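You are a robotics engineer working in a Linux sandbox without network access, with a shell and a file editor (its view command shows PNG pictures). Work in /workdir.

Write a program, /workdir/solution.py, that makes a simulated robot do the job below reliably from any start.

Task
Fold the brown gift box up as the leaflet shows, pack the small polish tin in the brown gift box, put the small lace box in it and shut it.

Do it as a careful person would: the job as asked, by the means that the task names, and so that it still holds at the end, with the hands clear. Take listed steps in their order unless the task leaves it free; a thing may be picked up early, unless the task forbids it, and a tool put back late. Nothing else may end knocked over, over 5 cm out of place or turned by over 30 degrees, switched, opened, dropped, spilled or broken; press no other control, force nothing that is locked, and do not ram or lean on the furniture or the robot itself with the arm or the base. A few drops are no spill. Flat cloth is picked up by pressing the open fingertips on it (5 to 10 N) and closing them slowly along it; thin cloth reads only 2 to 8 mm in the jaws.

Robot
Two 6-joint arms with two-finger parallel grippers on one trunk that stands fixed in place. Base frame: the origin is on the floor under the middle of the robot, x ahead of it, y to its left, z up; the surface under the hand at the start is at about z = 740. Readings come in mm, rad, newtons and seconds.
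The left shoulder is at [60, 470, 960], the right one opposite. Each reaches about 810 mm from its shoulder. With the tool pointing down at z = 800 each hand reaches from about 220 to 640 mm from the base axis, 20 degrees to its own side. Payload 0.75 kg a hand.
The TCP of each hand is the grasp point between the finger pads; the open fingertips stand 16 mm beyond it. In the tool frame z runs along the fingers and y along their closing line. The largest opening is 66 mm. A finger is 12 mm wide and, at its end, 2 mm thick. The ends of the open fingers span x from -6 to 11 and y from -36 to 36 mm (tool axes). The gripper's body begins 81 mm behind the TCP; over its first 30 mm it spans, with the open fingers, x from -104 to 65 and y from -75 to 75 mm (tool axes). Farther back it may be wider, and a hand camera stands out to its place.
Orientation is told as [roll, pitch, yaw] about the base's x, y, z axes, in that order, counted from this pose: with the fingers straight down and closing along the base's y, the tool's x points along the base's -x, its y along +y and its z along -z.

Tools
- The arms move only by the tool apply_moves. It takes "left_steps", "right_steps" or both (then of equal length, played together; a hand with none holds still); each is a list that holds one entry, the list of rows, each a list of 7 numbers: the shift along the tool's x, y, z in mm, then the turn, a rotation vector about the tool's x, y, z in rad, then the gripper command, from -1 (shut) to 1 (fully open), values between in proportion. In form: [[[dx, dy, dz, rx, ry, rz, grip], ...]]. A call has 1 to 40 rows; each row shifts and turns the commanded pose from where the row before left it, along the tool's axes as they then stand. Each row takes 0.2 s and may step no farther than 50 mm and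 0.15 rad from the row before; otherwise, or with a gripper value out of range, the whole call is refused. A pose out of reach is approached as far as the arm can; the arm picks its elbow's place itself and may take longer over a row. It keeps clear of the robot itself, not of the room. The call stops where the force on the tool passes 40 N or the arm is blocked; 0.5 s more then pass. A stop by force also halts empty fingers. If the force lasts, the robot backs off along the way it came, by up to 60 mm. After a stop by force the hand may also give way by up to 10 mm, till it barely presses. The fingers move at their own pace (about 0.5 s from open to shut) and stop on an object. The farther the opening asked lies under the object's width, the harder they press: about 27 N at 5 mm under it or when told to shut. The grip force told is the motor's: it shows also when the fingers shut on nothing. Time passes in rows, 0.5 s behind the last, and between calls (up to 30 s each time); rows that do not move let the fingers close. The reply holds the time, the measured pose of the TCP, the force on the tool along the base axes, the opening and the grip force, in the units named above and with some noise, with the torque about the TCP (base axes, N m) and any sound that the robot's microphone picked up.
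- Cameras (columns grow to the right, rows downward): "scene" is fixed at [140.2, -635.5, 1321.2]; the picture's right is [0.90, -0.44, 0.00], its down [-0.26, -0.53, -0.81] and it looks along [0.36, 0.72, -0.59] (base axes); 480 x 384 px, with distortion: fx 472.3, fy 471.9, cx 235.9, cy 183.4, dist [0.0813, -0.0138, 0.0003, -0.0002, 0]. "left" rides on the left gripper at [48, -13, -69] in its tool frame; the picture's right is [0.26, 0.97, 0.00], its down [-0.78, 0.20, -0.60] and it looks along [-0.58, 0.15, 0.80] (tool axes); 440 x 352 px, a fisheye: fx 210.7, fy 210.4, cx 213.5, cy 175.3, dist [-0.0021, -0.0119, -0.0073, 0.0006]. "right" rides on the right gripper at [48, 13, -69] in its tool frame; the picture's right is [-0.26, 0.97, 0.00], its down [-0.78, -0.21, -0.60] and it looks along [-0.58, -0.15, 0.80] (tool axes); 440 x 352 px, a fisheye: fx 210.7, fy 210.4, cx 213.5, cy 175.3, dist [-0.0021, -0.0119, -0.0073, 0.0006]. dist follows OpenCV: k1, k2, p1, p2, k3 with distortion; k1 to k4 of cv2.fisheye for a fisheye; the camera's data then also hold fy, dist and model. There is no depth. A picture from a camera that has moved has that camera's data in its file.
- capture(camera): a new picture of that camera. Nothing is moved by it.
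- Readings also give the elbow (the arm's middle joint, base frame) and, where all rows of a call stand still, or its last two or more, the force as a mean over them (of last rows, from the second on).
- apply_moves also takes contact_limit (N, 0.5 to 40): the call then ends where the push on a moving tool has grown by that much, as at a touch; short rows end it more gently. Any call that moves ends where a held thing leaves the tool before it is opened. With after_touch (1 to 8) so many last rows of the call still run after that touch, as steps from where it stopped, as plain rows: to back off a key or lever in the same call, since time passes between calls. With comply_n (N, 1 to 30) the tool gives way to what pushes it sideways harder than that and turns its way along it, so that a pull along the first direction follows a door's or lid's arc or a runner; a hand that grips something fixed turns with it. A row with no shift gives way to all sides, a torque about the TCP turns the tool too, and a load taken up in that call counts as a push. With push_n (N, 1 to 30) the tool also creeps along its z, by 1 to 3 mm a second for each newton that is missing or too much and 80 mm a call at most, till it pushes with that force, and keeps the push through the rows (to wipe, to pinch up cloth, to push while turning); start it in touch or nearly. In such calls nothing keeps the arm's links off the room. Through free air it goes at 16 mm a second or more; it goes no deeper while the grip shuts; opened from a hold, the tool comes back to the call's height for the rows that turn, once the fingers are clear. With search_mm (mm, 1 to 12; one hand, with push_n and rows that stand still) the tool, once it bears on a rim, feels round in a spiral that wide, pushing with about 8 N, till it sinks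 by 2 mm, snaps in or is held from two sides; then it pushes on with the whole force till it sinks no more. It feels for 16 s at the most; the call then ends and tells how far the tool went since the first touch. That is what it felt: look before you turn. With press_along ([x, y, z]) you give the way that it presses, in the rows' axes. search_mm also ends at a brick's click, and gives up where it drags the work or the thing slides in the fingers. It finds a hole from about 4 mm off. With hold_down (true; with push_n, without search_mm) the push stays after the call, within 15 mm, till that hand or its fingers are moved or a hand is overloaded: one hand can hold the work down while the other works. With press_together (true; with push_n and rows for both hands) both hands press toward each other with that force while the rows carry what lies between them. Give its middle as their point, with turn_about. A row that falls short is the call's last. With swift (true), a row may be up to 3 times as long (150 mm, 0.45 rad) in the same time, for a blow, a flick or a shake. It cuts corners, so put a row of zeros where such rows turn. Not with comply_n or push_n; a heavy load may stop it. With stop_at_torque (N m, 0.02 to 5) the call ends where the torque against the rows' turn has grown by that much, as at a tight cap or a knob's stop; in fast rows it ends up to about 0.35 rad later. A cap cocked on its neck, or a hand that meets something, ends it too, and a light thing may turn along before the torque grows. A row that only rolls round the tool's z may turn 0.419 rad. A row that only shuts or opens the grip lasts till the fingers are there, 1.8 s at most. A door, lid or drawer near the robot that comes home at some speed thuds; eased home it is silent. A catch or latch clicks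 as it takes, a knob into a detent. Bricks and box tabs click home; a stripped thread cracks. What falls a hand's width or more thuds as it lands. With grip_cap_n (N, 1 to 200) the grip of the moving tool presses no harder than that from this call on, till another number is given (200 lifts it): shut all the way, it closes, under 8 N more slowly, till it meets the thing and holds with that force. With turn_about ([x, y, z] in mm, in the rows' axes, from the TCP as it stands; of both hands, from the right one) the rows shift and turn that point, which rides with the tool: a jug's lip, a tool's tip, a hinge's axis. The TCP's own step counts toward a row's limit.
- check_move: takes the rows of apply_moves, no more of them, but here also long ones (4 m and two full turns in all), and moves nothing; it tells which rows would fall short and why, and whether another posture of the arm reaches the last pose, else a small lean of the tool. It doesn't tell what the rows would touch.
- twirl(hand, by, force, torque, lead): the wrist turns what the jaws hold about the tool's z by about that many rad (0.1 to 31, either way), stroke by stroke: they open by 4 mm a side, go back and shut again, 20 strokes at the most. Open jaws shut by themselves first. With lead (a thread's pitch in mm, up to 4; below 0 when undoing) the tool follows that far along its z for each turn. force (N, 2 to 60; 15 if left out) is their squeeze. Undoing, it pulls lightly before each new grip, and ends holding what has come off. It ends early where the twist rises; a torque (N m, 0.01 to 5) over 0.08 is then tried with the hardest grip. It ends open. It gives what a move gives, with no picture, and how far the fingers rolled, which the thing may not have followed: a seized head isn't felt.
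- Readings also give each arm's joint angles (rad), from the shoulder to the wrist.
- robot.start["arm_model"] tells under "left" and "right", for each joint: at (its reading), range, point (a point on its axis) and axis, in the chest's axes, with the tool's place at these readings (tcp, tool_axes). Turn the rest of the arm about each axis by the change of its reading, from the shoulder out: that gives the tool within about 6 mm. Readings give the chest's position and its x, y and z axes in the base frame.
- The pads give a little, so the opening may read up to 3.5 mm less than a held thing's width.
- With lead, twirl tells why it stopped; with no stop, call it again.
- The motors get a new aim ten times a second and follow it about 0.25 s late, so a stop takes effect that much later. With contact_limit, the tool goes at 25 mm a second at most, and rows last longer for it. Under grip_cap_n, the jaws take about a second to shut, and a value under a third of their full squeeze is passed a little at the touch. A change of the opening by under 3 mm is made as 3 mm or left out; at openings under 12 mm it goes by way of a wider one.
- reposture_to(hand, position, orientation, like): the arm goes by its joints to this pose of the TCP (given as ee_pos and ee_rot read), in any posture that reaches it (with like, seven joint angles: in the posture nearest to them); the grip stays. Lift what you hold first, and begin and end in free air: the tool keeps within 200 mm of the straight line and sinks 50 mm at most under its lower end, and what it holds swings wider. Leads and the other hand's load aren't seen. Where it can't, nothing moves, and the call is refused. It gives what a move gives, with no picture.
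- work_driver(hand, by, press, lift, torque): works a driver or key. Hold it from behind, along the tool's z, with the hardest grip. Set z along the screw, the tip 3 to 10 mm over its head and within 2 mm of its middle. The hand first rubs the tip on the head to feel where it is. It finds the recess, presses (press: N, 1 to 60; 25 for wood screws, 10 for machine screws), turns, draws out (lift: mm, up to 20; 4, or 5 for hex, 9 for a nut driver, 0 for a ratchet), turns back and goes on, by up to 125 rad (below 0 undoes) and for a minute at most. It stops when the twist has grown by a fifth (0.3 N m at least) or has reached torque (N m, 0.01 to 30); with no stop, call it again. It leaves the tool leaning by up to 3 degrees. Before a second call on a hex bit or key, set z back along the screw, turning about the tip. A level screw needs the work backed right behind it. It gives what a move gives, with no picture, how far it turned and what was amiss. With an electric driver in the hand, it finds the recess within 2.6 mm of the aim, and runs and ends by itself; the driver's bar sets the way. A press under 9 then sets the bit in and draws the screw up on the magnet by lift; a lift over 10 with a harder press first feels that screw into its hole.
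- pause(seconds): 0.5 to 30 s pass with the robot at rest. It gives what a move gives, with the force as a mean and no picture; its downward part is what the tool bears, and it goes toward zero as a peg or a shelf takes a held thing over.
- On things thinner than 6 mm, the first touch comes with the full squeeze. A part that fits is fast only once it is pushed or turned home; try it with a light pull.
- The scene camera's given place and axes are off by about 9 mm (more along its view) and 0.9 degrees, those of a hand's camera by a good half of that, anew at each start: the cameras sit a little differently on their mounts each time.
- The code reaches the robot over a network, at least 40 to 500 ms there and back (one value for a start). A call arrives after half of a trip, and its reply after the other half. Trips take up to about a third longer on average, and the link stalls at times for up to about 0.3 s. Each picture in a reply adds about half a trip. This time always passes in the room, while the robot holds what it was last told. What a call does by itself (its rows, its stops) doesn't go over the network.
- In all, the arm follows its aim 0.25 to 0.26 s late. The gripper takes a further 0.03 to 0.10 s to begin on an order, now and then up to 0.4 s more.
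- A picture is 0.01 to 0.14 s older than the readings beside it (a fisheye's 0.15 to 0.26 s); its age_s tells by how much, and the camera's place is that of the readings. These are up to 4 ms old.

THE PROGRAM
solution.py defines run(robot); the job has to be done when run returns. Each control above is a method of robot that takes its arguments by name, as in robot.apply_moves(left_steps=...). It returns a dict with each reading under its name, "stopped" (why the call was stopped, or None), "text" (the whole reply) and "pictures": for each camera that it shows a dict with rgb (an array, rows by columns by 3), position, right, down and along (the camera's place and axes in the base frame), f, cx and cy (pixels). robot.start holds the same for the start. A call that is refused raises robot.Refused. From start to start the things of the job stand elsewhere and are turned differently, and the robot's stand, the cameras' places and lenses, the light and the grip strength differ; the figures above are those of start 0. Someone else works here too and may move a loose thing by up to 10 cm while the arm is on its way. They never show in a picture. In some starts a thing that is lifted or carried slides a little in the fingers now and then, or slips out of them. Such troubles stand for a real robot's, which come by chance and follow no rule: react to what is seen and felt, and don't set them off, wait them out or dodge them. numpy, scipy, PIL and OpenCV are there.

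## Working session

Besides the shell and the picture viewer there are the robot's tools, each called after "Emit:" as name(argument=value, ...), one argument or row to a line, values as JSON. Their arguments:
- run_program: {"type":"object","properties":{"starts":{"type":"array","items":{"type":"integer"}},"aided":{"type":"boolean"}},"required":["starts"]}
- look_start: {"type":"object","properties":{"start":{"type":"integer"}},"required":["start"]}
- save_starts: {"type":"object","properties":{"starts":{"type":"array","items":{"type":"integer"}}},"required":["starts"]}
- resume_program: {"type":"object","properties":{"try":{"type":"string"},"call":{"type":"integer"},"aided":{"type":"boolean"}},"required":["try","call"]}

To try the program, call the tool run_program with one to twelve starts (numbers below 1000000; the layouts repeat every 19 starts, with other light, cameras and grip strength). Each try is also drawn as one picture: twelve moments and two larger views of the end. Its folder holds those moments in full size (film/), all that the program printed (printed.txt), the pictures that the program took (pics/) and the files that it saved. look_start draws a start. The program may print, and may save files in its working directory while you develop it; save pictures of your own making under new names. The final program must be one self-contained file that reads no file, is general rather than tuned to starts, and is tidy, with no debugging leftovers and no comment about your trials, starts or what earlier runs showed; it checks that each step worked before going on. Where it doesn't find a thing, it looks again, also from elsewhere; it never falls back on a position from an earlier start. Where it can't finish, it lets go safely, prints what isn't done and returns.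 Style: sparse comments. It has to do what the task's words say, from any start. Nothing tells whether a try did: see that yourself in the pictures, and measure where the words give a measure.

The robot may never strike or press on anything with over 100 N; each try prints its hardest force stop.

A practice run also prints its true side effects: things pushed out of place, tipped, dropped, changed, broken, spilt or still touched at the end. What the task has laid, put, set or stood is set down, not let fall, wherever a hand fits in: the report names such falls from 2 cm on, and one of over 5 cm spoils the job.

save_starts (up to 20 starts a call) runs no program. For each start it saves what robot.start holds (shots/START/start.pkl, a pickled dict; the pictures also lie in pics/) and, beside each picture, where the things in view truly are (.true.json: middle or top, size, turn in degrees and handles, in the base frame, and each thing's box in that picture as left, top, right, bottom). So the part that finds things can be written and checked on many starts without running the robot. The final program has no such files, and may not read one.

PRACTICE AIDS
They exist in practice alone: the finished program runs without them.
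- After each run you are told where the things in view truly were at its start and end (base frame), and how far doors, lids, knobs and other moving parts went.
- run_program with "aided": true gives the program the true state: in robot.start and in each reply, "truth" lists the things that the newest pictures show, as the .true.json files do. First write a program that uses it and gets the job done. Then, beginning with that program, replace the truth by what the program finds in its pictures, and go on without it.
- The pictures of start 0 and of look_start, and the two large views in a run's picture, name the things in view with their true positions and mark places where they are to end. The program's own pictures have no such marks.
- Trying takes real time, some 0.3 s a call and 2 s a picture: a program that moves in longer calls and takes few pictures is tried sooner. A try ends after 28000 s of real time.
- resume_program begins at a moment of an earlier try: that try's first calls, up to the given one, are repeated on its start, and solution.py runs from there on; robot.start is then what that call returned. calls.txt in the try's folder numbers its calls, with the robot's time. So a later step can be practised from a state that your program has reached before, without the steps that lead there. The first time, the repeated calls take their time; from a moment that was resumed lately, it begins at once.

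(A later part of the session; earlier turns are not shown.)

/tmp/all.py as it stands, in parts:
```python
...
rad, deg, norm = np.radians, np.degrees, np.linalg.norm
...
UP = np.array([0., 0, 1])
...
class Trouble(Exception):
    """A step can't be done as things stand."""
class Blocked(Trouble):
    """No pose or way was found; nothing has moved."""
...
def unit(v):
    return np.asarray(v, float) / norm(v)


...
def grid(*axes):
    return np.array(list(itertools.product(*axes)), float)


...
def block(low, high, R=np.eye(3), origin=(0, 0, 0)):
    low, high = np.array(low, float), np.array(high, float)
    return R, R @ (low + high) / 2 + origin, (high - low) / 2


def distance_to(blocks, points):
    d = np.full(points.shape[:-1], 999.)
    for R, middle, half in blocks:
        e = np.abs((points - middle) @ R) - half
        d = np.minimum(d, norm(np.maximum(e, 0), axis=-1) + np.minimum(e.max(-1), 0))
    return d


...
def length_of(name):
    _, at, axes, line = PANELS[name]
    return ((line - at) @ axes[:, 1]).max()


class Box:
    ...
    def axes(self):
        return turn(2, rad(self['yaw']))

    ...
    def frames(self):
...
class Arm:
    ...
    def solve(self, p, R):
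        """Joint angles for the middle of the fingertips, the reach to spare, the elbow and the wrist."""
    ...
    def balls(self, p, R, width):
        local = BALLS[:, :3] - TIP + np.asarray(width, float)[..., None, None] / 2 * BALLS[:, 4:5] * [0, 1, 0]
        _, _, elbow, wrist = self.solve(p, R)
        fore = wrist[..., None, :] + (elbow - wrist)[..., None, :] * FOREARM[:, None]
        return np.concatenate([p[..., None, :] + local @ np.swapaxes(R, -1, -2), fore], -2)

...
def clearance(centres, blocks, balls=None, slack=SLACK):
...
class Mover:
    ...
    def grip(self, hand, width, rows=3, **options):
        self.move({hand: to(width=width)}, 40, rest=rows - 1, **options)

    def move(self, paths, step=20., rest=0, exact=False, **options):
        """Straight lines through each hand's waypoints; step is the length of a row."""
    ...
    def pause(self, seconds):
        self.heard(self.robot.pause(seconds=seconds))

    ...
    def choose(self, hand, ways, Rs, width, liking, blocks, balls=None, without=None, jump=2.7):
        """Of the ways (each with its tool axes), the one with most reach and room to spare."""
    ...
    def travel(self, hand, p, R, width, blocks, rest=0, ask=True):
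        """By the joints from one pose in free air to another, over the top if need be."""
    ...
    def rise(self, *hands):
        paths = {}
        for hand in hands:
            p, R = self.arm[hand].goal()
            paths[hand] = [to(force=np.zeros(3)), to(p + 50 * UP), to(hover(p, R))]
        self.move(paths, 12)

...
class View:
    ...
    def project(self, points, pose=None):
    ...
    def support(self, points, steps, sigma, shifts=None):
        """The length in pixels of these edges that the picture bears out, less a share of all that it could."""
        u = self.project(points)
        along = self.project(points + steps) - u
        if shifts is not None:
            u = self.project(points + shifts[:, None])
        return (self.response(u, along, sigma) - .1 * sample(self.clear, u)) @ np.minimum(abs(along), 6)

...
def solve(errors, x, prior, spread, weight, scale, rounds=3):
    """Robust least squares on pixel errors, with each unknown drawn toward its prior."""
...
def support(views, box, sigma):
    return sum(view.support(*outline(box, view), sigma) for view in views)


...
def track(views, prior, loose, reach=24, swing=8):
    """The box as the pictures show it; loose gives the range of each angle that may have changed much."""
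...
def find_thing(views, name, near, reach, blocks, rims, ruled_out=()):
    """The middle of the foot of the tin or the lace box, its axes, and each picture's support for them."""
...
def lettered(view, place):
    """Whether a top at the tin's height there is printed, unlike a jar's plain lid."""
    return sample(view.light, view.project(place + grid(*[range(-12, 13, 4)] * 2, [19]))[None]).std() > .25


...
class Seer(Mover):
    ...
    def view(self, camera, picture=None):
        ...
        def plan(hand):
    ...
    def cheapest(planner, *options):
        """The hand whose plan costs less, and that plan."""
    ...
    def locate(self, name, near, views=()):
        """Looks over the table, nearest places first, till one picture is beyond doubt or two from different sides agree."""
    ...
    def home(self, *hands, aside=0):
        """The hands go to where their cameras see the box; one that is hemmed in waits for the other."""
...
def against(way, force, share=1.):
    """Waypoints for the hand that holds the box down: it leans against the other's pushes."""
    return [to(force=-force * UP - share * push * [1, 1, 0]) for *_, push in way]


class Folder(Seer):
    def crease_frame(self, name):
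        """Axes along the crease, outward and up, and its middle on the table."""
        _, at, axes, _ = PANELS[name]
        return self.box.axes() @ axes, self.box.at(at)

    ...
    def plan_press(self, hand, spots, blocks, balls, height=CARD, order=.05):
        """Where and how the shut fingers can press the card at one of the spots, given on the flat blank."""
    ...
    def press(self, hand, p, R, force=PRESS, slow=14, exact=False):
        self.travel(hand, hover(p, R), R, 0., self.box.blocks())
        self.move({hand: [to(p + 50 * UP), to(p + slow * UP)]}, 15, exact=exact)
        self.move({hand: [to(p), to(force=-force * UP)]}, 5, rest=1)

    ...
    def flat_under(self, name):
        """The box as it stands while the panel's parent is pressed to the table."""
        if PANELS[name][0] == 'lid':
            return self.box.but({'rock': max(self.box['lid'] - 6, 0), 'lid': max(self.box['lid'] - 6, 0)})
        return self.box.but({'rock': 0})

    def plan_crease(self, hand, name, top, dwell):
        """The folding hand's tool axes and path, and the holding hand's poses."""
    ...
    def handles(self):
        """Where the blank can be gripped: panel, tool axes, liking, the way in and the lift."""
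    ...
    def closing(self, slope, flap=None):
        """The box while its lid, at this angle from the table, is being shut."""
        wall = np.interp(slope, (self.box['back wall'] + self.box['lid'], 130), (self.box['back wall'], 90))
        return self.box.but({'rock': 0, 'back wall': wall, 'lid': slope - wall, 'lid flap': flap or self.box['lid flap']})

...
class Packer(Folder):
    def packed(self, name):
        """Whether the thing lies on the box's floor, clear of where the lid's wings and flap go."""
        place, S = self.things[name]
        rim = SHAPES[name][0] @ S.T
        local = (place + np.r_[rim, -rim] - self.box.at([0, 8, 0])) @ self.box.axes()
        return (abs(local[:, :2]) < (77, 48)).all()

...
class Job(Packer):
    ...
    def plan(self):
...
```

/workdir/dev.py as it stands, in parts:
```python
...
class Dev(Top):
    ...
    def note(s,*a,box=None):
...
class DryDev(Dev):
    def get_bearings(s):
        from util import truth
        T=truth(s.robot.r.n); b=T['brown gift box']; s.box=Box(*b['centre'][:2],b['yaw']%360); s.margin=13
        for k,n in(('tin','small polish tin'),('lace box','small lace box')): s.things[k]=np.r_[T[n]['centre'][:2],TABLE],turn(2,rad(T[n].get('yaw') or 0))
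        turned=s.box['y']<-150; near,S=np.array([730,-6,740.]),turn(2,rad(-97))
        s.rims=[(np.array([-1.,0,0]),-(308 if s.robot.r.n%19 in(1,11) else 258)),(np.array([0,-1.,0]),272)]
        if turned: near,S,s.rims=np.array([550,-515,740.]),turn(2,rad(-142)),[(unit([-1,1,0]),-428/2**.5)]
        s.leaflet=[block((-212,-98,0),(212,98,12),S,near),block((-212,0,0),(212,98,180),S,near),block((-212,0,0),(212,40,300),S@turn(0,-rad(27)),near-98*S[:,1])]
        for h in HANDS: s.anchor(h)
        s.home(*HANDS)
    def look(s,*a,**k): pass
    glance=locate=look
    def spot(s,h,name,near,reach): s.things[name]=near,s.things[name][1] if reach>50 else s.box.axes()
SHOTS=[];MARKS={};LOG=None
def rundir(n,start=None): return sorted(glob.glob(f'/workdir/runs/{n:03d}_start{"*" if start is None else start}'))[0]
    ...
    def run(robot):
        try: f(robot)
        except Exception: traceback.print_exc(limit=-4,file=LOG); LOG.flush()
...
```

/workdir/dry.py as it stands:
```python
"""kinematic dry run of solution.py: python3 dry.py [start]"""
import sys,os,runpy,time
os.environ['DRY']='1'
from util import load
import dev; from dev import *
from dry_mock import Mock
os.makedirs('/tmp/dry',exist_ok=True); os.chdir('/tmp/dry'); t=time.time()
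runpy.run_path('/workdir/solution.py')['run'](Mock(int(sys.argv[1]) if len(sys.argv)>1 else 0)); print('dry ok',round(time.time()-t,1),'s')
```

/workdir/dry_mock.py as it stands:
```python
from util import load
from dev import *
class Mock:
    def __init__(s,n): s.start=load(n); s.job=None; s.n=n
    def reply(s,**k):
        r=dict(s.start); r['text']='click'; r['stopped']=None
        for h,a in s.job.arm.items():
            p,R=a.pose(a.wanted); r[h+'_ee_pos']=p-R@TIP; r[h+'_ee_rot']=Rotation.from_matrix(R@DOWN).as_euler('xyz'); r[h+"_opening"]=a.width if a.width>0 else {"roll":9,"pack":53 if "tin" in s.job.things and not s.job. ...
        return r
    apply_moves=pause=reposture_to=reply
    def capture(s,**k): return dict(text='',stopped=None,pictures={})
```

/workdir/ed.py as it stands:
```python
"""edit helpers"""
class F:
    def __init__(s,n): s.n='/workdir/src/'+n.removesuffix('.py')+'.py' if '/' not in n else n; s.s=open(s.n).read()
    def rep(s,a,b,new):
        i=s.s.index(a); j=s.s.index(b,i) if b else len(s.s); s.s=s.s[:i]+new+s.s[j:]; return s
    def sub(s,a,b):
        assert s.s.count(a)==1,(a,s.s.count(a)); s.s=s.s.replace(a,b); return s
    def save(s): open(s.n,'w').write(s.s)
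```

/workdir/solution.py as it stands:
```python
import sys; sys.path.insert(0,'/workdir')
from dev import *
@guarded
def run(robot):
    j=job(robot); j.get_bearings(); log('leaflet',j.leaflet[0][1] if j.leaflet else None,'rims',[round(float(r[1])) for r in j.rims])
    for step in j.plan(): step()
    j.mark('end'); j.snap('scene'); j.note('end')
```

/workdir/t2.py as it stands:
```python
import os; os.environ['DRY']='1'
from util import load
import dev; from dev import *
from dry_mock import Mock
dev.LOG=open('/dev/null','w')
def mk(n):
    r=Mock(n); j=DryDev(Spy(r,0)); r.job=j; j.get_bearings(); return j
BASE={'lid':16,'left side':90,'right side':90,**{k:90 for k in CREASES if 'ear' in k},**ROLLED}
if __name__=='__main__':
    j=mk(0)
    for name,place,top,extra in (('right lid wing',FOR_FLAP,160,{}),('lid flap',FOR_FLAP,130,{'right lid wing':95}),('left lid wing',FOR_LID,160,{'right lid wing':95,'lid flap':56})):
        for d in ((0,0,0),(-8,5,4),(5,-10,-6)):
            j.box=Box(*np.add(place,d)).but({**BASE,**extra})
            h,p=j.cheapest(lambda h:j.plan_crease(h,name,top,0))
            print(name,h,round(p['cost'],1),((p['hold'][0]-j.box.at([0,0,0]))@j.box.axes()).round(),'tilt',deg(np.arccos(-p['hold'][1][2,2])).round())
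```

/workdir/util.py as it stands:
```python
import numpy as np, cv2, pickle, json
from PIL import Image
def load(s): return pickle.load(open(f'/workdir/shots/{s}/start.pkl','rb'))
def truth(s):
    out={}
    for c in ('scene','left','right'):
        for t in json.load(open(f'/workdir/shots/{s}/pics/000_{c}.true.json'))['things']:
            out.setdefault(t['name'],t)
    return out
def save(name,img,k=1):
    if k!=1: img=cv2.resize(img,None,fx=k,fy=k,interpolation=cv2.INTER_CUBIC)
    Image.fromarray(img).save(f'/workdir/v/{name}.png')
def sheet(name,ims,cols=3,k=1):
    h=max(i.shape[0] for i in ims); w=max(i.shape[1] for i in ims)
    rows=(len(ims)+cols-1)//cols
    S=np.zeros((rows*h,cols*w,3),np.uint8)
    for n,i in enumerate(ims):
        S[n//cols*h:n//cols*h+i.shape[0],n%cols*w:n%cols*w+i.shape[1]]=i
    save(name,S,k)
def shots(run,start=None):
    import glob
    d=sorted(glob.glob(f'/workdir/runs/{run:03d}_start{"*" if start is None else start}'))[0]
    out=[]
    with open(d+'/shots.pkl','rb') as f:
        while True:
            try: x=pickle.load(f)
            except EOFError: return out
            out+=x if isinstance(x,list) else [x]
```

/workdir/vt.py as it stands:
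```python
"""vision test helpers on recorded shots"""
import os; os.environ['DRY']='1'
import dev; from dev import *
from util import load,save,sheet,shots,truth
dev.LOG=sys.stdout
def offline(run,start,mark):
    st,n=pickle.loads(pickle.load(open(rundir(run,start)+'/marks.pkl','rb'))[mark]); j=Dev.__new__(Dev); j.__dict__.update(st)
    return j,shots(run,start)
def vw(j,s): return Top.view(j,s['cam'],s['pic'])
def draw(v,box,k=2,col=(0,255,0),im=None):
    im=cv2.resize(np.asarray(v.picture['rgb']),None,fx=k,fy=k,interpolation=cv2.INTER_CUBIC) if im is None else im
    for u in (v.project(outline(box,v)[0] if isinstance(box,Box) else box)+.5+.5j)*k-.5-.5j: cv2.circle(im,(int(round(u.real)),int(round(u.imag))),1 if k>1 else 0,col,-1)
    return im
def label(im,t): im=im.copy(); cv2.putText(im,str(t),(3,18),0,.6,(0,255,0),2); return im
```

```bash
cd /workdir && cat > e1.py <<'E'
from ed import F
f=F('e_fold')
f.sub("if parent == 'base' or abs(x) < 60 and y < 205]","if parent == 'base' or abs(x) < 60 and 150 < y < 205]")
f.rep("        self.note('held')  # dev","        for k in range(0, len(ahead), 3):",'''        self.note('held')  # dev
        (axes, origin), begin, moved = self.crease_frame(name), self.box[name], 0
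        if 'wing' in name:
            self.box = self.flat_under(name).but({name: max(begin, 20)})
            moved = self.drift(hand, PANELS[name][1], {'rock': (4, 20), 'lid': (4, 20)})
        ahead = [to(p + moved, None, w, np.interp(t, (115, 150), (2, 5)) * axes @ [0, -np.sin(rad(t)), np.cos(rad(t))])
                 for p, w, t in plan['arc'] if t > begin - 10]
''')
f.sub("(axes, origin), begin, moved = self.crease_frame(name), self.box[name], 0","axes, begin, moved = self.crease_frame(name)[0], self.box[name], 0")
f.sub("stays = max(.55 * plan['top'] - 4, self.box[name])","stays = max(.55 * plan['top'] - 4, begin)")
f.sub("back = [to(p, None, w, np.zeros(3)) for p, w, t in plan['arc']","back = [to(p + moved, None, w, np.zeros(3)) for p, w, t in plan['arc']")
f.sub("pushes = [-5 * axes @ [0, np.cos(t), np.sin(t)] for t in angles]","pushes = [-6 * axes @ [0, np.cos(t), np.sin(t)] for t in angles]")
f.rep("        way, pushes = plan['way'], plan['pushes']\n","    def handles(self):",'''        other, pushes = OTHER[hand], plan['pushes']
        self.press(other, *plan['hold'], 14)
        self.travel(hand, plan['way'][0], plan['R'], WIDE, self.box.blocks(), rest=2)
        way = plan['way'] + self.drift(hand, PANELS['lid flap'][1])
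        self.move({hand: to(way[1])}, exact=True)
        self.move({hand: to(way[2])}, 5)
        self.move({hand: to(way[3], force=pushes[0] - UP)}, 3, rest=1)
        self.note('touch')  # dev
        self.move({hand: [to(p, force=push) for p, push in zip(way[4:], pushes[1:])]}, 7)
        self.note('top')  # dev
        self.move({hand: [to(force=np.zeros(3)), to(way[-1])]}, 10)
        self.rise(other)

''')
f.rep("    def plan_back(self, hand):","    def closing(self",'''    def tipped(self, angle):
        """The box tipped over its back crease, with the back wall flat on the table."""
        t, height = rad(angle), length_of('back wall')
        x, y, _ = self.box.at([0, -height * (1 - np.cos(t)), 0])
        return self.box.but({'x': x, 'y': y, 'z': -height * np.sin(t), 'rock': angle, 'back wall': angle})

    def plan_back(self, hand, side):
        """The jaws take a side wall and tip the whole box backward, while the back wall is held down."""
        c = grid((44, 36, 28), (0, 8, -8), (0, 180), (-22, -8))
        angles = np.linspace(0, 80, 11)
        boxes = [self.tipped(t) for t in angles]
        grips = aim(90, *c[:, :3].T)
        spots = np.c_[side * 86.6 + 0 * c[:, 3], c[:, 3], 27 + 0 * c[:, 3]]
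        ways = np.stack([box.on('base', spots) for box in boxes], 1)
        Rs = np.stack([box.frames()['base'][0] @ grips for box in boxes], 1)
        ways = np.concatenate([ways[:, :1] + [75 * UP, 32 * UP], ways], 1)
        Rs, widths = Rs[:, np.r_[0, 0, :11]], np.r_[36, 36, 36, 0 * angles[1:]]
        liking = (44 - c[:, 0]) / 20 + abs(c[:, 1]) / 8 + (c[:, 3] + 22) / 30
        i, cost = self.choose(hand, ways, Rs, widths, liking, [], jump=1)
        swept = self.arm[hand].balls(ways[i, 2::2], Rs[i, 2::2], 0.)
        blocks = [b for box in boxes[::5] for b in box.blocks(['back wall'])]
        *hold, more = self.plan_press(OTHER[hand], [(-side * x, y) for y in (83, 88) for x in (0, 6)], blocks, swept)
        pushes = [0 * UP] * 2 + [box.frames()['base'][0] @ [0, 2, 4.5] * t / 80 for box, t in zip(boxes, angles)]
        return dict(way=[to(*w) for w in zip(ways[i], Rs[i], widths, pushes)], boxes=boxes, hold=hold, cost=cost + more)

    def raise_back(self, hand, plan):
        other, way, boxes = OTHER[hand], plan['way'], plan['boxes']
        arc = [to(p, R, 0., push) for p, R, _, push in way[2:]]
        slack = [to(p, R, None, 0 * UP) for p, R, *_ in arc]
        flat, sprung = int(self.box['back wall'] / 8 + .5), 6
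        self.travel(hand, *way[0][:3], self.box.blocks())
        self.move({hand: way[1:3]}, 10)
        self.grip(hand, 0)
        self.move({hand: slack[:flat + 1]}, 8)
        self.box = boxes[flat]
        self.press(other, *plan['hold'], 18)
        self.note('held', self.arm[hand].opening)  # dev
        self.move({hand: arc[flat:], other: against(arc[flat:], 18, .6)}, 7)
        self.note('top')  # dev
        self.pause(8)
        self.move({hand: slack[:sprung - 1:-1], other: to(force=-18 * UP)}, 8)
        self.box = boxes[sprung]
        self.rise(other)
        self.home(other)
        self.note('free')  # dev
        self.box = boxes[0]
        self.move({hand: slack[sprung::-1]}, 8)
        self.grip(hand, 30)
        self.move({hand: [to(way[1][0]), to(way[0][0])]}, 8)

''')
f.save()
f=F('d_see')
f.sub("        box = max((track(views, guess, loose, *wide) for guess in guesses), key=lambda box: support(views, box, 1))\n",
"""        box = max((track(views, guess, loose, *wide) for guess in guesses),
                  key=lambda box: support(views, box, 1) - sum(min(abs(box[k] - self.box[k]) * .7, 10) for k in loose))
""")
f.s+='''
    def drift(self, hand, point, loose=None):
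        """How far a point of the box has just been dragged, as far as this hand's camera can tell."""
        box, share = self.fit([self.view(hand)], [self.box], loose or {})
        moved = box.at(point) - self.box.at(point)
        if share < .6 or norm(moved) > 20:
            return 0 * UP
        self.box = box
        return moved
'''
f.save()
f=F('g_job')
f.sub("{k: before[k] for k in ('rock', *CREASES)}","{k: before[k] for k in ('z', 'rock', *CREASES)}")
f.sub("place, 160, 14, 89, {","place, 160, 14, 80, {")
f.sub("{'back wall': 46, 'lid': 23}, FOR_LID)","{'back wall': 47}, FOR_LID, [(1, -1)])")
f.rep("            self.locate(name, self.things.pop(name)[0])\n","\n\ndef run(robot)",'''            self.locate(name, self.things.pop(name)[0])
            if self.packed(name):
                return
        raise Trouble(f'packing the {name} did not work')
''')
f.save()
E
python3 e1.py && cat > t4.py <<'E'
from t2 import *
j=mk(0)
for name,place,top,extra in (('right lid wing',FOR_FLAP,160,{}),('lid flap',FOR_FLAP,130,{'right lid wing':95}),('left lid wing',FOR_LID,160,{'right lid wing':95,'lid flap':56})):
    for d in ((0,0,0),(-8,5,4),(5,-10,-6)):
        j.box=Box(*np.add(place,d)).but({**BASE,'lid flap':8,**extra}); A=j.box.axes(); o=j.box.at([0,0,0])
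        h,p=j.cheapest(lambda h:j.plan_crease(h,name,top,0))
        print(name,h,round(p['cost'],1),'hold',((p['hold'][0]-o)@A).round(),'z',(p['hold'][1][:,2]@A).round(2),'| tool z',(p['R'][:,2]@A).round(2),'tip',((p['way'][3]-o)@A).round())
for d in ((0,0,0),(-8,5,4),(5,-10,-6),(-10,15,-6)):
    j.box=Box(*np.add(FOR_LID,d)).but({**BASE,'right lid wing':95,'left lid wing':95,'lid flap':56}); A=j.box.axes(); o=j.box.at([0,0,0])
    for h in HANDS:
      for side in (1,-1):
        try:
            p=j.plan_back(h,side); print(h,side,round(p['cost'],1),'hold',((p['hold'][0]-o)@A).round(),'z',(p['hold'][1][:,2]@A).round(2),'| tool z',(p['way'][2][1][:,2]@A).round(2),((p['way'][2][0]-o)@A).round(),((p['way'][-1][0]-o)@A).round())
        except Blocked as e: print(h,side,e)
E
python3 t4.py
```

```text
right lid wing right 2.3 hold [ 15. 159.   4.] z [ 0.   0.4 -0.9] | tool z [-0.7 -0.  -0.7] tip [ 79. 189.  24.]
right lid wing right 2.2 hold [ 15. 159.   4.] z [ 0.1  0.4 -0.9] | tool z [-0.7  0.1 -0.7] tip [ 79. 204.  29.]
right lid wing left 2.3 hold [ -5. 189.   4.] z [ 0.1 -0.4 -0.9] | tool z [-0.6  0.4 -0.7] tip [ 79. 189.  26.]
lid flap right 2.1 hold [-30. 190.   4.] z [-0.1  0.6 -0.8] | tool z [ 0.  -0.7 -0.7] tip [ 25. 226.  54.]
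lid flap right 1.9 hold [ -0. 190.   6.] z [ 0.1  0.6 -0.8] | tool z [ 0.  -0.7 -0.7] tip [ 25. 226.  54.]
lid flap right 1.9 hold [ -0. 190.   6.] z [-0.   0.7 -0.7] | tool z [ 0.  -0.7 -0.7] tip [ 25. 226.  54.]
left lid wing right 1.5 hold [-15. 159.   5.] z [-0.4  0.2 -0.9] | tool z [ 0.7  0.  -0.7] tip [-79. 189.  24.]
left lid wing right 1.6 hold [  5. 159.   4.] z [-0.2  0.1 -1. ] | tool z [ 0.7  0.  -0.7] tip [-79. 189.  24.]
left lid wing right 1.5 hold [  5. 189.   4.] z [-0.3 -0.  -1. ] | tool z [ 0.7  0.  -0.7] tip [-79. 189.  24.]
left 1 no clear pose for the right hand
left -1 no clear pose for the left hand
right 1 no clear pose for the right hand
right -1 no clear pose for the right hand
left 1 no clear pose for the right hand
left -1 no clear pose for the left hand
right 1 no clear pose for the right hand
right -1 no clear pose for the right hand
left 1 no clear pose for the right hand
left -1 no clear pose for the left hand
right 1 no clear pose for the right hand
right -1 no clear pose for the right hand
left 1 no clear pose for the right hand
left -1 no clear pose for the left hand
right 1 no clear pose for the right hand
right -1 no clear pose for the right hand
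```

```bash
cd /workdir && cat > t4.py <<'E'
from t2 import *
j=mk(0)
j.box=Box(*FOR_LID).but({**BASE,'right lid wing':95,'left lid wing':95,'lid flap':56}); A=j.box.axes(); o=j.box.at([0,0,0])
def pp(hand,spots,blocks,balls,**k):
    S=grid(range(-180,180,10),(15,25,35,45,52),range(-180,180,30)); Rs=aim(S[:,0],S[:,1],0,S[:,2])
    for x,y in ((0,83),(-6,88),(-6,94)):
        p=j.box.at([x,y,CARD])+(5*abs(Rs[:,2,0])+2*abs(Rs[:,2,1]))[:,None]*UP
        ok=j.arm[hand].solve(p,Rs)[1]>5; B=j.arm[hand].balls(p[ok],Rs[ok],0.)
        c1=clearance(B,blocks); c2=clearance(B,[],balls); c=np.minimum(c1,c2)
        for i in np.argsort(-c)[:3]:
            R=Rs[ok][i]; d=distance_to(blocks,B[i])-RADII
            print((x,y),'z',(R[:,2]@A).round(2),'x',(R[:,0]@A).round(2),round(c1[i]),int(d.argmin()),round(c2[i]),'best box',round(c1.max()),'best hand',round(c2.max()))
    raise Blocked('')
j.plan_press=pp
try: j.plan_back('left',1)
except Blocked: pass
E
python3 t4.py
```

```text
(0, 83) z [ 0.1 -0.4 -0.9] x [ 0.2 -0.9  0.4] 0 25 1 best box 3 best hand 24
(0, 83) z [ 0.2 -0.3 -0.9] x [ 0.9 -0.4  0.4] -1 5 19 best box 3 best hand 24
(0, 83) z [ 0.3 -0.5 -0.8] x [-0.  -0.9  0.5] -1 6 22 best box 3 best hand 24
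(-6, 88) z [ 0.2 -0.4 -0.9] x [-0.1 -0.9  0.4] 2 25 12 best box 8 best hand 25
(-6, 88) z [ 0.1 -0.4 -0.9] x [ 0.2 -0.9  0.4] 2 22 8 best box 8 best hand 25
(-6, 88) z [ 0.2 -0.3 -0.9] x [ 0.9 -0.4  0.4] 0 3 24 best box 8 best hand 25
(-6, 94) z [ 0.2 -0.3 -0.9] x [ 0.  -0.9  0.4] 3 22 21 best box 4 best hand 25
(-6, 94) z [ 0.2 -0.3 -0.9] x [ 0.9 -0.4  0.4] 2 26 24 best box 4 best hand 25
(-6, 94) z [ 0.3 -0.3 -0.9] x [-0.3 -0.9  0.2] 2 6 21 best box 4 best hand 25
```

```bash
cd /workdir && python3 - <<'E'
from ed import F
f=F('e_fold')
f.sub("[(-side * x, y) for y in (83, 88) for x in (0, 6)]","[(-side * x, y) for y in (88, 93) for x in (0, 6)]")
f.sub("blocks = [b for box in boxes[::5] for b in box.blocks(['back wall'])]","blocks = [b for box in boxes[::5] for b in box.but({'left back ear': 110, 'right back ear': 110}).blocks(['back wall'])]")
f.sub("@ [0, 2, 4.5] * t / 80","@ [0, 4, 4.5] * t / 80")
f.save()
E
cat > t4.py <<'E'
from t2 import *
j=mk(0)
for d in ((0,0,0),(-8,5,4),(5,-10,-6),(-10,15,-6),(0,0,-20),(0,0,20)):
    j.box=Box(*np.add(FOR_LID,d)).but({**BASE,'right lid wing':95,'left lid wing':95,'lid flap':56}); A=j.box.axes(); o=j.box.at([0,0,0])
    for h,side in (('left',1),):
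        try:
            p=j.plan_back(h,side); P,R=p['hold']; B=j.arm['right'].balls(P,R,0.)
            print(h,side,round(p['cost'],1),'hold',((P-o)@A).round(),'z',(R[:,2]@A).round(2),'x',(R[:,0]@A).round(2),'| tool z',(p['way'][2][1][:,2]@A).round(2),((p['way'][2][0]-o)@A).round(),((p['way'][-1][0]-o)@A).round(),[round(clearance(B,b.blocks(['back wall']))) for b in p['boxes']])
        except Blocked as e: print(h,side,e)
E
python3 t4.py
```

```text
left 1 no clear pose for the right hand
left 1 no clear pose for the right hand
left 1 no clear pose for the right hand
left 1 no clear pose for the right hand
left 1 no clear pose for the right hand
left 1 no clear pose for the left hand
```

```bash
cd /workdir && python3 - <<'E'
from ed import F
f=F('e_fold')
f.sub("[(-side * x, y) for y in (88, 93) for x in (0, 6)]","[(-side * x, y) for y in (92, 98, 104) for x in (0, 10)]")
f.sub("box.but({'left back ear': 110, 'right back ear': 110}).blocks(['back wall'])","box.blocks(['back wall', 'lid', 'left back ear', 'right back ear'])")
f.sub("[box.frames()['base'][0] @ [0, 4, 4.5] * t / 80 for box, t in zip(boxes, angles)]","[self.box.axes() @ [0, min(t / 6, 4.5), -t / 13] for t in angles]")
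f.save()
E
python3 t4.py
```

```text
left 1 3.2 hold [-0. 92.  4.] z [ 0.3 -0.6 -0.7] x [ 0.9  0.4 -0. ] | tool z [ 0.   0.7 -0.7] [ 87. -22.  28.] [87. 78. 93.] [-11, -11, -11, -11, -11, -11, -11, -11, -11, -11, -11]
left 1 2.7 hold [-10.  92.   4.] z [ 0.2 -0.7 -0.7] x [ 0.9  0.4 -0. ] | tool z [ 0.   0.7 -0.7] [ 87. -22.  28.] [87. 78. 93.] [-12, -12, -12, -12, -12, -12, -12, -12, -12, -12, -12]
left 1 5.3 hold [ -0. 104.   4.] z [ 0.4 -0.6 -0.7] x [ 0.9  0.5 -0. ] | tool z [ 0.   0.7 -0.7] [ 87. -22.  28.] [87. 78. 93.] [-12, -12, -12, -12, -12, -12, -12, -12, -12, -12, -12]
left 1 5.9 hold [ -0. 104.   4.] z [ 0.4 -0.6 -0.7] x [ 0.9  0.5 -0. ] | tool z [ 0.   0.7 -0.7] [ 87. -22.  28.] [87. 78. 93.] [-12, -12, -12, -12, -12, -12, -12, -12, -12, -12, -12]
left 1 6.4 hold [-10.  92.   4.] z [ 0.1 -0.7 -0.7] x [ 1.   0.1 -0. ] | tool z [ 0.   0.7 -0.7] [ 87. -22.  28.] [87. 78. 93.] [-14, -14, -14, -14, -14, -14, -14, -14, -14, -14, -14]
left 1 no clear pose for the left hand
```

```bash
cd /workdir && python3 - <<'E'
from ed import F
f=F('e_fold')
f.sub("box.blocks(['back wall', 'lid', 'left back ear', 'right back ear'])]\n","box.blocks(['back wall', 'lid', 'left back ear', 'right back ear'])]\n        blocks.append(block((-82, 140, 0), (82, 237, CARD / 2), *boxes[0].frames()['lid']))\n")
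f.sub("return dict(way=[to(*w) for w in zip(ways[i], Rs[i], widths, pushes)], boxes=boxes, hold=hold, cost=cost + more)","return dict(way=[to(*w) for w in zip(ways[i], Rs[i], widths, pushes)], boxes=boxes, hold=hold, cost=cost + more,c=cost)")
f.save()
E
sed -i "s/round(p\['cost'\],1),/round(p['cost'],1),round(p['c'],1),/" t4.py; sed -i 's/(0,0,-20),(0,0,20)/(0,0,-10),(0,0,-20),(0,0,10),(-20,0,0),(-20,30,0),(0,-30,0),(-20,-30,0)/' t4.py; python3 t4.py
```

```text
left 1 5.3 0.2 hold [-10. 104.   4.] z [ 0.2 -0.5 -0.8] x [ 0.9  0.4 -0. ] | tool z [ 0.   0.7 -0.7] [ 87. -22.  28.] [87. 78. 93.] [2, 2, 2, 2, 2, 2, 2, 2, 2, 2, 2]
left 1 4.3 0.2 hold [-10. 104.   4.] z [ 0.2 -0.5 -0.8] x [ 0.9  0.4 -0. ] | tool z [ 0.   0.7 -0.7] [ 87. -22.  28.] [87. 78. 93.] [3, 3, 3, 3, 3, 3, 3, 3, 3, 3, 3]
left 1 no clear pose for the right hand
left 1 no clear pose for the right hand
left 1 no clear pose for the right hand
left 1 no clear pose for the right hand
left 1 5.1 1.4 hold [-10. 104.   4.] z [ 0.1 -0.6 -0.8] x [ 1.   0.3 -0. ] | tool z [-0.1  0.7 -0.7] [ 87. -22.  28.] [87. 78. 93.] [3, 3, 3, 3, 3, 3, 3, 3, 3, 3, 3]
left 1 6.7 0.2 hold [-10. 104.   4.] z [ 0.2 -0.5 -0.8] x [ 0.9  0.4 -0. ] | tool z [ 0.   0.7 -0.7] [ 87. -22.  28.] [87. 78. 93.] [2, 2, 2, 2, 2, 2, 2, 2, 2, 2, 2]
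left 1 6.7 0.1 hold [-10. 104.   4.] z [ 0.2 -0.5 -0.8] x [ 0.9  0.4 -0. ] | tool z [ 0.   0.7 -0.7] [ 87. -22.  28.] [87. 78. 93.] [2, 2, 2, 2, 2, 2, 2, 2, 2, 2, 2]
left 1 5.8 0.8 hold [-10. 104.   4.] z [ 0.2 -0.5 -0.8] x [ 0.9  0.4 -0. ] | tool z [ 0.   0.7 -0.7] [ 87. -22.  28.] [87. 78. 93.] [2, 2, 2, 2, 2, 2, 2, 2, 2, 2, 2]
left 1 6.4 0.6 hold [-10. 104.   4.] z [ 0.2 -0.5 -0.8] x [ 0.9  0.4 -0. ] | tool z [ 0.   0.7 -0.7] [ 87. -22.  28.] [87. 78. 93.] [2, 2, 2, 2, 2, 2, 2, 2, 2, 2, 2]
```

```bash
cd /workdir && python3 - <<'E'
from ed import F
f=F('e_fold')
f.rep("        blocks = [b for box in boxes[::5]","        pushes = [0 * UP] * 2","""        blocks = [b for box in boxes[::5] for b in box.but({'lid': 0}).blocks(['back wall', 'lid'])]
        *hold, more = self.plan_press(OTHER[hand], [(-side * x, y) for y in (150, 170, 190) for x in (0, 20, 35)], blocks, swept)
""")
f.sub("while the back wall is held down","while the lid is held down")
f.save()
E
python3 t4.py | cut -c1-140
```

```text
left 1 0.9 0.2 hold [-20. 190.   4.] z [ 0.2 -0.2 -1. ] x [1.  0.  0.2] | tool z [ 0.   0.7 -0.7] [ 87. -22.  28.] [87. 78. 93.] [-7, -7, -7
left 1 0.9 0.2 hold [-35. 190.   3.] z [ 0.  -0.1 -1. ] x [ 1.  0. -0.] | tool z [ 0.   0.7 -0.7] [ 87. -22.  28.] [87. 78. 93.] [-6, -6, -6
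left 1 0.9 0.1 hold [-20. 190.   4.] z [ 0.2 -0.2 -1. ] x [1.  0.1 0.2] | tool z [ 0.   0.7 -0.7] [ 87. -22.  28.] [87. 78. 93.] [-7, -7, -7
left 1 0.9 0.1 hold [-20. 190.   4.] z [ 0.2 -0.2 -1. ] x [1.  0.1 0.2] | tool z [ 0.   0.7 -0.7] [ 87. -22.  28.] [87. 78. 93.] [-7, -7, -7
left 1 0.9 0.1 hold [-35. 190.   3.] z [-0.  -0.1 -1. ] x [ 1.  -0.1 -0. ] | tool z [ 0.   0.7 -0.7] [ 87. -22.  28.] [87. 78. 93.] [-6, -6,
left 1 0.9 0.2 hold [-35. 190.   3.] z [ 0.  -0.1 -1. ] x [ 1.   0.1 -0. ] | tool z [ 0.   0.7 -0.7] [ 87. -22.  28.] [87. 78. 93.] [-6, -6,
left 1 2.0 1.4 hold [-20. 170.   4.] z [ 0.2 -0.1 -1. ] x [ 0.1 -1.   0.2] | tool z [-0.1  0.7 -0.7] [ 87. -22.  28.] [87. 78. 93.] [-7, -7,
left 1 0.9 0.2 hold [-20. 190.   4.] z [ 0.2 -0.2 -1. ] x [1.  0.  0.2] | tool z [ 0.   0.7 -0.7] [ 87. -22.  28.] [87. 78. 93.] [-7, -7, -7
left 1 0.9 0.1 hold [-20. 190.   4.] z [ 0.2 -0.2 -1. ] x [1.  0.  0.2] | tool z [ 0.   0.7 -0.7] [ 87. -22.  28.] [87. 78. 93.] [-7, -7, -7
left 1 1.6 0.8 hold [-20. 190.   4.] z [ 0.2 -0.2 -1. ] x [-0.  -1.   0.2] | tool z [ 0.   0.7 -0.7] [ 87. -22.  28.] [87. 78. 93.] [-7, -7,
left 1 1.3 0.6 hold [-20. 190.   4.] z [ 0.2 -0.2 -1. ] x [1.  0.  0.2] | tool z [ 0.   0.7 -0.7] [ 87. -22.  28.] [87. 78. 93.] [-7, -7, -7
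```

```bash
cd /workdir && python3 - <<'E'
from ed import F
f=F('e_fold')
f.rep("    def tipped(self, angle):","    def closing(self",'''    def tipped(self, wall, lid):
        """The box tipped backward, with these angles in its creases and the lid flat on the table."""
        box = self.box.but({'rock': wall + lid, 'back wall': wall, 'lid': lid})
        x, y, z = self.box.at([0, LID_CREASE, CARD / 2]) - box.on('lid', [0, LID_CREASE, 0])
        return box.but({'x': box['x'] + x, 'y': box['y'] + y, 'z': box['z'] + z})

    def plan_back(self, hand, side):
        """The jaws take a side wall and tip the whole box backward, while the lid is held down."""
        c = grid((44, 36, 28), (0, 8, -8), (0, 180), (-22, -8))
        stages = [(wall, 0) for wall in range(0, 81, 8)] + [(47, 33), (47, 14)]
        boxes = [self.tipped(*stage) for stage in stages]
        spots = np.c_[side * 86.6 + 0 * c[:, 3], c[:, 3], 27 + 0 * c[:, 3]]
        ways = np.stack([box.on('base', spots) for box in boxes], 1)
        ways = np.concatenate([ways[:, :1] + [75 * UP, 32 * UP], ways], 1)
        Rs = np.stack([box.frames()['base'][0] @ aim(90, *c[:, :3].T) for box in boxes[:1] * 2 + boxes], 1)
        widths = [36] * 2 + [0] * len(boxes)
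        i, cost = self.choose(hand, ways, Rs, widths, (44 - c[:, 0]) / 20 + abs(c[:, 1]) / 8 + (c[:, 3] + 22) / 30, [], jump=1)
        blocks = [b for box in boxes[::5] for b in box.blocks(['back wall', 'lid'])]
        spots = [(-side * x, y) for y in (160, 190) for x in (0, 20, 35)]
        *hold, more = self.plan_press(OTHER[hand], spots, blocks, self.arm[hand].balls(ways[i, 2::2], Rs[i, 2::2], 0.))
        pushes = [self.box.axes() @ [0, min(wall / 6, 4.5), -wall / 13] for wall, _ in stages[:-2]]
        return dict(way=[to(*w, 0 * UP) for w in zip(ways[i], Rs[i], widths)], pushes=pushes, boxes=boxes, hold=hold, cost=cost + more)

    def raise_back(self, hand, plan):
        other, way, arc, boxes = OTHER[hand], plan['way'], plan['way'][2:], plan['boxes']
        flat = int(self.box['back wall'] / 8 + .5)
        self.travel(hand, *way[0][:3], self.box.blocks())
        self.move({hand: [way[1], to(arc[0][0])]}, 10)
        self.grip(hand, 0)
        self.move({hand: arc[:flat + 1]}, 8)
        self.box = boxes[flat]
        self.press(other, *plan['hold'], 18, 35)
        self.note('held', self.arm[hand].opening)  # dev
        ahead = [(*waypoint[:3], push) for waypoint, push in zip(arc, plan['pushes'])][flat:]
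        self.move({hand: ahead, other: against(ahead, 18, .6)}, 7)
        self.note('top')  # dev
        self.pause(8)
        self.move({hand: arc[-2], other: to(force=-18 * UP)}, 6)
        self.note('lid')  # dev
        self.pause(6)
        self.move({hand: arc[-1]}, 8)
        self.box = boxes[-1]
        self.rise(other)
        self.home(other)
        self.note('free')  # dev
        self.box = boxes[0]
        self.move({hand: arc[6::-1]}, 8)
        self.grip(hand, 30)
        self.move({hand: way[1::-1]}, 8)

''')
f.save()
F('g_job').sub("{'back wall': 47}, FOR_LID","{'back wall': 47, 'lid': 19}, FOR_LID").save()
E
python3 mk.py && for s in 0 4 11; do python3 dry.py $s 2>&1 | grep -v '^==' | grep 'TIGHT\|TROUBLE\|dry ok\|Error\|Blocked\|back wall\|wing\|shutting\|line' | cut -c1-150; done
```

```text
174 folding the right lid wing right 2.4 |  click click click click click click click
215 folding the left lid wing right 1.5 |  click click click click click click click
233 raising the back wall left 0.9 |  click click click click click click
276 shutting the box right 2.5 |  click click click click
dry ok 40.6 s
175 folding the right lid wing right 2.4 |  click click click click click click click
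216 folding the left lid wing right 1.5 |  click click click click click click click
234 raising the back wall left 0.9 |  click click click click click click
277 shutting the box right 2.5 |  click click click click
dry ok 35.6 s
175 folding the right lid wing right 2.4 |  click click click click click click click
216 folding the left lid wing right 1.4 |  click click click click click click click
235 raising the back wall left 0.9 |  click click click click click click click
278 shutting the box right 2.5 |  click click click click
dry ok 22.2 s
```

```bash
cd /workdir && python3 - <<'E'
from ed import F
F('/workdir/dev.py').sub("    glance=locate=look\n","    glance=locate=look\n    def drift(s,*a): return 0*UP\n").save()
E
sed -n '/^62 locate/,/== raising/p' runs/062_start32/log.txt | cut -c1-140; for s in 19 20 21 22 23 24 25 26 30 34 37; do echo -n "$s: "; sed -n '1,/== raising/p' runs/062_start$s/log.txt | grep -c 'locate'; done | tr '\n' ' '; cat > t4.py <<'E'
from vt import *
j,S=offline(62,32,'raising the lid')
print(j.things, j.rims)
ims=[]
for k in range(16,27):
    v=vw(j,S[k]); p,_,sc=find_thing([v],'tin',np.array([333,327,740.]),14,j.leaflet+j.box.blocks(['base']),j.rims)
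    u=v.project(np.array([333,327,750.])); print(k,S[k]['cam'],p,sc.round(2),round(norm(v.p-p)),np.round(u),lettered(v,p))
    im=cv2.copyMakeBorder(np.asarray(v.picture['rgb']),60,60,60,60,0); x,y=int(np.clip(u.real,0,439)),int(np.clip(u.imag,0,351)); ims.append(im[y+10:y+110,x+10:x+110])
sheet('a',ims,6,1.6)
E
python3 t4.py
```

```text
62 locate tin [431.4 537.2 740. ] [0.53, 0.53, 0.6] | #26 true [333. 327. 749.] yaw -91.0
64 locate tin [431.4 537.2 740. ] [0.53, 0.53, 0.6] Le[1 0 4] | #27 true [333. 327. 749.] yaw -91.0
66 locate tin [431.4 537.2 740. ] [0.53, 0.53, 0.6] Le[1 0 5] | #28 true [333. 327. 749.] yaw -91.0
68 locate tin [431.4 537.2 740. ] [0.53, 0.53, 0.6] | #29 true [333. 327. 749.] yaw -91.0
70 locate tin [336.4 325.2 740. ] [0.57, 0.79, 0.81] | #30 true [333. 327. 749.] yaw -91.0
leaflet [735.  28. 746.] rims [-256, 281]
== raising the lid call 70 t=0 cpu=79
19: 9 20: 5 21: 9 22: 2 23: 5 24: 3 25: 5 26: 2 30: 5 34: 2 37: 5 {'lace box': (array([499.4, 317.2, 740. ]), array([[ 0.1, -1. ,  0. ],
       [ 1. ,  0.1,  0. ],
       [ 0. ,  0. ,  1. ]])), 'tin': (array([336.4, 325.2, 740. ]), array([[ 1., -0.,  0.],
       [ 0.,  1.,  0.],
       [ 0.,  0.,  1.]]))} [(array([-1.,  0.,  0.]), np.float64(-256.41984620710457)), (array([-0., -1.,  0.]), np.float64(280.7865998178258))]
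16 left [312. 306. 740.] [0.] 344 (210-12j) False
17 left [343. 327. 740.] [0.1] 331 (233-6j) True
18 left [312. 306. 740.] [0.] 360 (148-11j) False
19 left [312. 306. 740.] [0.] 342 (148-16j) False
20 left [312. 306. 740.] [0.] 342 (147-16j) False
21 left [335. 323. 740.] [0.8] 312 (251+84j) True
22 left [337. 326. 740.] [0.8] 323 (127+87j) True
23 left [312. 306. 740.] [0.] 360 (317-39j) False
24 left [339. 326. 740.] [0.6] 384 (332+16j) False
25 right [312. 306. 740.] [0.] 546 (405+143j) True
26 right [312. 306. 740.] [0.] 552 (346+209j) False
```

```bash
cd /workdir && python3 - <<'E'
from ed import F
f=F('d_see')
f.sub("""            place, S, scores = find_thing(views, name, near, 420, blocks, self.rims, ruled_out) if views else (near, None, np.zeros(1))
""","""            found = []
            while views and len(found) < 3 and not any(scores.max() > .8 for *_, scores in found):
                found.append(find_thing(views, name, near, 420, blocks, self.rims, ruled_out + [place for place, *_ in found]))
            place, S, scores = max(found, key=lambda item: item[2].max(), default=(near, None, np.zeros(1)))
""")
f.save()
E
cat > t4.py <<'E'
from vt import *
import sys
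for s in map(int,sys.argv[1:]):
    j,S=offline(62,s,'raising the lid'); n=pickle.loads(pickle.load(open(rundir(62,s)+'/marks.pkl','rb'))['raising the lid'])[1]
    S=[x for x in S if x['n']<=n]; V=[vw(j,x) for x in S]; blocks=j.leaflet+j.box.blocks(['base'])
    for name,near in (('lace box',j.box.at([0,0,0])),('tin',j.things['lace box'][0])):
      out=[]
      for k in range(16,len(V)+1):
        views=V[:k]; found=[]; t=time.process_time()
        while len(found)<3 and not any(sc.max()>.8 for *_,sc in found): found.append(find_thing(views,name,near,420,blocks,j.rims,[p for p,*_ in found]))
        place,_,scores=max(found,key=lambda i:i[2].max())
        sights=[unit(place-v.p) for v,sc in zip(views,scores) if sc>.6]
        plain=any(sc>.8 and norm(place-v.p)<400 and (name!='tin' or lettered(v,place)) for v,sc in zip(views,scores))
        ok=plain or scores.max()>.72 and any(a@b<.97 for a in sights for b in sights)
        out.append(f'{scores.max():.2f}/{norm(place-j.things[name][0]):.0f}')
        if ok: break
      print(s,name,len(V)-16,ok,out,round(time.process_time()-t,1))
E
(python3 t4.py 32 19 20 21 22 23 > /tmp/a.txt &  python3 t4.py 24 25 26 30 34 37 > /tmp/b.txt; wait); cat /tmp/a.txt /tmp/b.txt
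```

```text
32 lace box 15 True ['0.86/0'] 6.4
32 tin 15 True ['0.59/256', '0.60/234', '0.61/194', '0.76/183', '0.76/183', '0.60/232', '0.79/2', '0.81/0'] 11.1
19 lace box 7 True ['0.94/0'] 3.4
19 tin 7 True ['0.58/302', '0.58/300', '0.66/300', '0.88/229', '0.88/229', '0.68/221', '0.68/221', '0.93/0'] 7.9
20 lace box 3 True ['0.94/0'] 3.3
20 tin 3 True ['0.58/247', '0.58/247', '0.94/4', '0.94/0'] 3.1
21 lace box 7 True ['0.88/0'] 3.6
21 tin 7 True ['0.57/262', '0.58/248', '0.58/248', '0.80/191', '0.80/191', '0.80/191', '0.80/191', '0.83/0'] 3.5
22 lace box 0 True ['0.94/0'] 3.6
22 tin 0 True ['0.92/0'] 2.5
23 lace box 3 True ['0.94/0'] 3.3
23 tin 3 True ['0.47/246', '0.58/182', '0.91/0', '0.91/0'] 3.0
24 lace box 1 True ['0.94/0'] 4.2
24 tin 1 True ['0.86/4', '0.93/0'] 2.7
25 lace box 3 True ['0.94/0'] 3.3
25 tin 3 True ['0.71/248', '0.71/248', '0.88/1', '0.88/0'] 2.9
26 lace box 0 True ['0.93/0'] 3.5
26 tin 0 True ['0.87/0'] 2.7
30 lace box 3 True ['0.94/0'] 3.5
30 tin 3 True ['0.67/246', '0.67/246', '0.94/4', '0.92/0'] 2.8
34 lace box 18 True ['0.82/9'] 5.5
34 tin 18 True ['0.53/248', '0.53/248', '0.53/248', '0.53/248', '0.53/248', '0.53/248', '0.53/248', '0.61/6', '0.85/0'] 3.6
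37 lace box 21 True ['0.92/3', '0.92/3', '0.92/3', '0.92/3', '0.92/3', '0.92/3', '0.92/3', '0.92/3', '0.92/3', '0.94/3'] 9.3
37 tin 21 True ['0.54/282', '0.54/282', '0.54/282', '0.54/282', '0.54/282', '0.54/282', '0.54/282', '0.54/282', '0.54/282', '0.54/282', '0.54/282', '0.54/282', '0.54/282', '0.54/282', '0.54/9', '0.54/10', '0.54/10', '0.54/10', '0.54/10', '0.54/225', '0.60/282', '0.92/0'] 5.1
```

```bash
cd /workdir && for s in 37 34; do sed -n '2,/== raising/p' runs/062_start$s/log.txt | sed 's/ [LR]e\[[^]]*\]//g' | cut -c1-110 | awk '{k=$3 $4 $5 $6 $7 $8 $9; if(k!=p) print; p=k}'; done; cat > t4.py <<'E'
from vt import *
from util import truth
for s in range(19):
    T=truth(s); print(s,*[(k.split()[-1],[round(x) for x in v['centre'][:2]]) for k,v in T.items() if 'centre' in v and not k.startswith('brown gift box ') and 'inside' not in k and 'goal' not in k])
E
python3 t4.py
```

```text
40 fit 2 () 0.94 1533 594.0 | #17 d(10 -8 -0.3)  | 
74 calibrated 16 (array([-0.3,  0. , -0.2,  2.9, -3.3,  0.9]), array([-4.2,  7.1, -0.1])) (array([ 0.2,  0.2, 
74 locate lace box [457.6 304.8 740. ] [0.85, 0.9, 0.94] | #33 true [448. 306. 749.] yaw -81.0
74 locate tin [476.6 531.8 740. ] [0.15, 0.17, 0.52] | #33 true [339. 291. 749.] yaw -99.0
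76 locate tin [478.6 465.8 740. ] [0.17, 0.22, 0.54] | #34 true [339. 291. 749.] yaw -99.0
78 locate tin [477.6 465.8 740. ] [0.26, 0.54, 0.54] | #35 true [339. 291. 749.] yaw -99.0
80 locate tin [348.6 281.8 740. ] [0.09, 0.19, 0.92] | #36 true [339. 291. 749.] yaw -99.0
leaflet [730. -51. 746.] rims [-265, 274]
== raising the lid call 80 t=0 cpu=60
39 fit 2 () 0.95 1542 706.0 | #17 d(2 -3 -0.4)  | 
73 calibrated 16 (array([-1.6, -0.3, -0. ,  6. , -1. ,  2. ]), array([ 7.7, -0.8, -3. ])) (array([ 1.1,  0. , 
73 locate lace box [502.4 305.5 740. ] [0.89, 0.91, 0.93] | #33 true [497. 310. 749.] yaw -95.0
73 locate tin [381.4 290.5 740. ] [0.61, 0.78, 0.85] | #33 true [379. 289. 749.] yaw -85.0
leaflet [739.   0. 746.] rims [-258, 280]
== raising the lid call 73 t=256 cpu=54
0 ('box', [395, 29]) ('tin', [316, 283]) ('box', [538, 285]) ('jar', [378, 455]) ('rest', [403, 540]) ('nut', [528, 540])
1 ('box', [440, -14]) ('tin', [387, 274]) ('box', [590, 243]) ('jar', [428, 405]) ('rest', [453, 490])
2 ('box', [456, 42]) ('tin', [344, 313]) ('box', [524, 301]) ('jar', [378, 455]) ('rest', [403, 540]) ('nut', [528, 540]) ('rail', [463, 630])
3 ('box', [388, 60]) ('tin', [363, 293]) ('box', [485, 304])
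4 ('box', [420, 23]) ('tin', [380, 321]) ('box', [484, 240]) ('jar', [378, 455]) ('rest', [403, 540]) ('nut', [528, 540])
5 ('box', [435, 24]) ('tin', [440, 277]) ('box', [554, 217]) ('jar', [428, 455])
6 ('box', [440, 1]) ('tin', [395, 284]) ('box', [555, 215]) ('jar', [428, 405])
7 ('box', [437, 40]) ('tin', [378, 273]) ('box', [566, 232]) ('jar', [378, 455])
8 ('box', [418, -239]) ('tin', [519, 4]) ('box', [620, -72]) ('leaflet', [550, -515])
9 ('box', [385, 43]) ('tin', [360, 317]) ('box', [488, 260]) ('jar', [378, 455])
10 ('box', [430, 29]) ('tin', [361, 319]) ('box', [478, 315]) ('jar', [378, 455])
11 ('box', [445, 28]) ('tin', [405, 280]) ('box', [537, 282]) ('jar', [428, 405]) ('rest', [453, 490])
12 ('box', [385, 47]) ('tin', [379, 316]) ('box', [499, 287]) ('jar', [378, 455]) ('rest', [403, 540])
13 ('box', [486, 26]) ('tin', [333, 327]) ('box', [501, 317]) ('jar', [463, 455]) ('rest', [403, 540]) ('nut', [528, 540])
14 ('box', [400, 22]) ('tin', [379, 288]) ('box', [524, 310]) ('jar', [378, 455])
15 ('box', [468, 44]) ('tin', [379, 289]) ('box', [497, 310]) ('jar', [378, 455]) ('rest', [403, 540]) ('nut', [528, 540])
16 ('box', [446, -213]) ('tin', [449, 9]) ('box', [533, 60]) ('leaflet', [646, -382])
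17 ('box', [373, 41]) ('tin', [352, 292]) ('box', [564, 259]) ('jar', [378, 455])
18 ('box', [473, 57]) ('tin', [339, 291]) ('box', [448, 306]) ('jar', [463, 455]) ('rest', [403, 540]) ('nut', [528, 540])
```

```bash
cd /workdir && cp -r src old/src_run63 && python3 mk.py && python3 dry.py 1 2>&1 | tail -2
```

```text
300 end |  click click click click
dry ok 23.3 s
```

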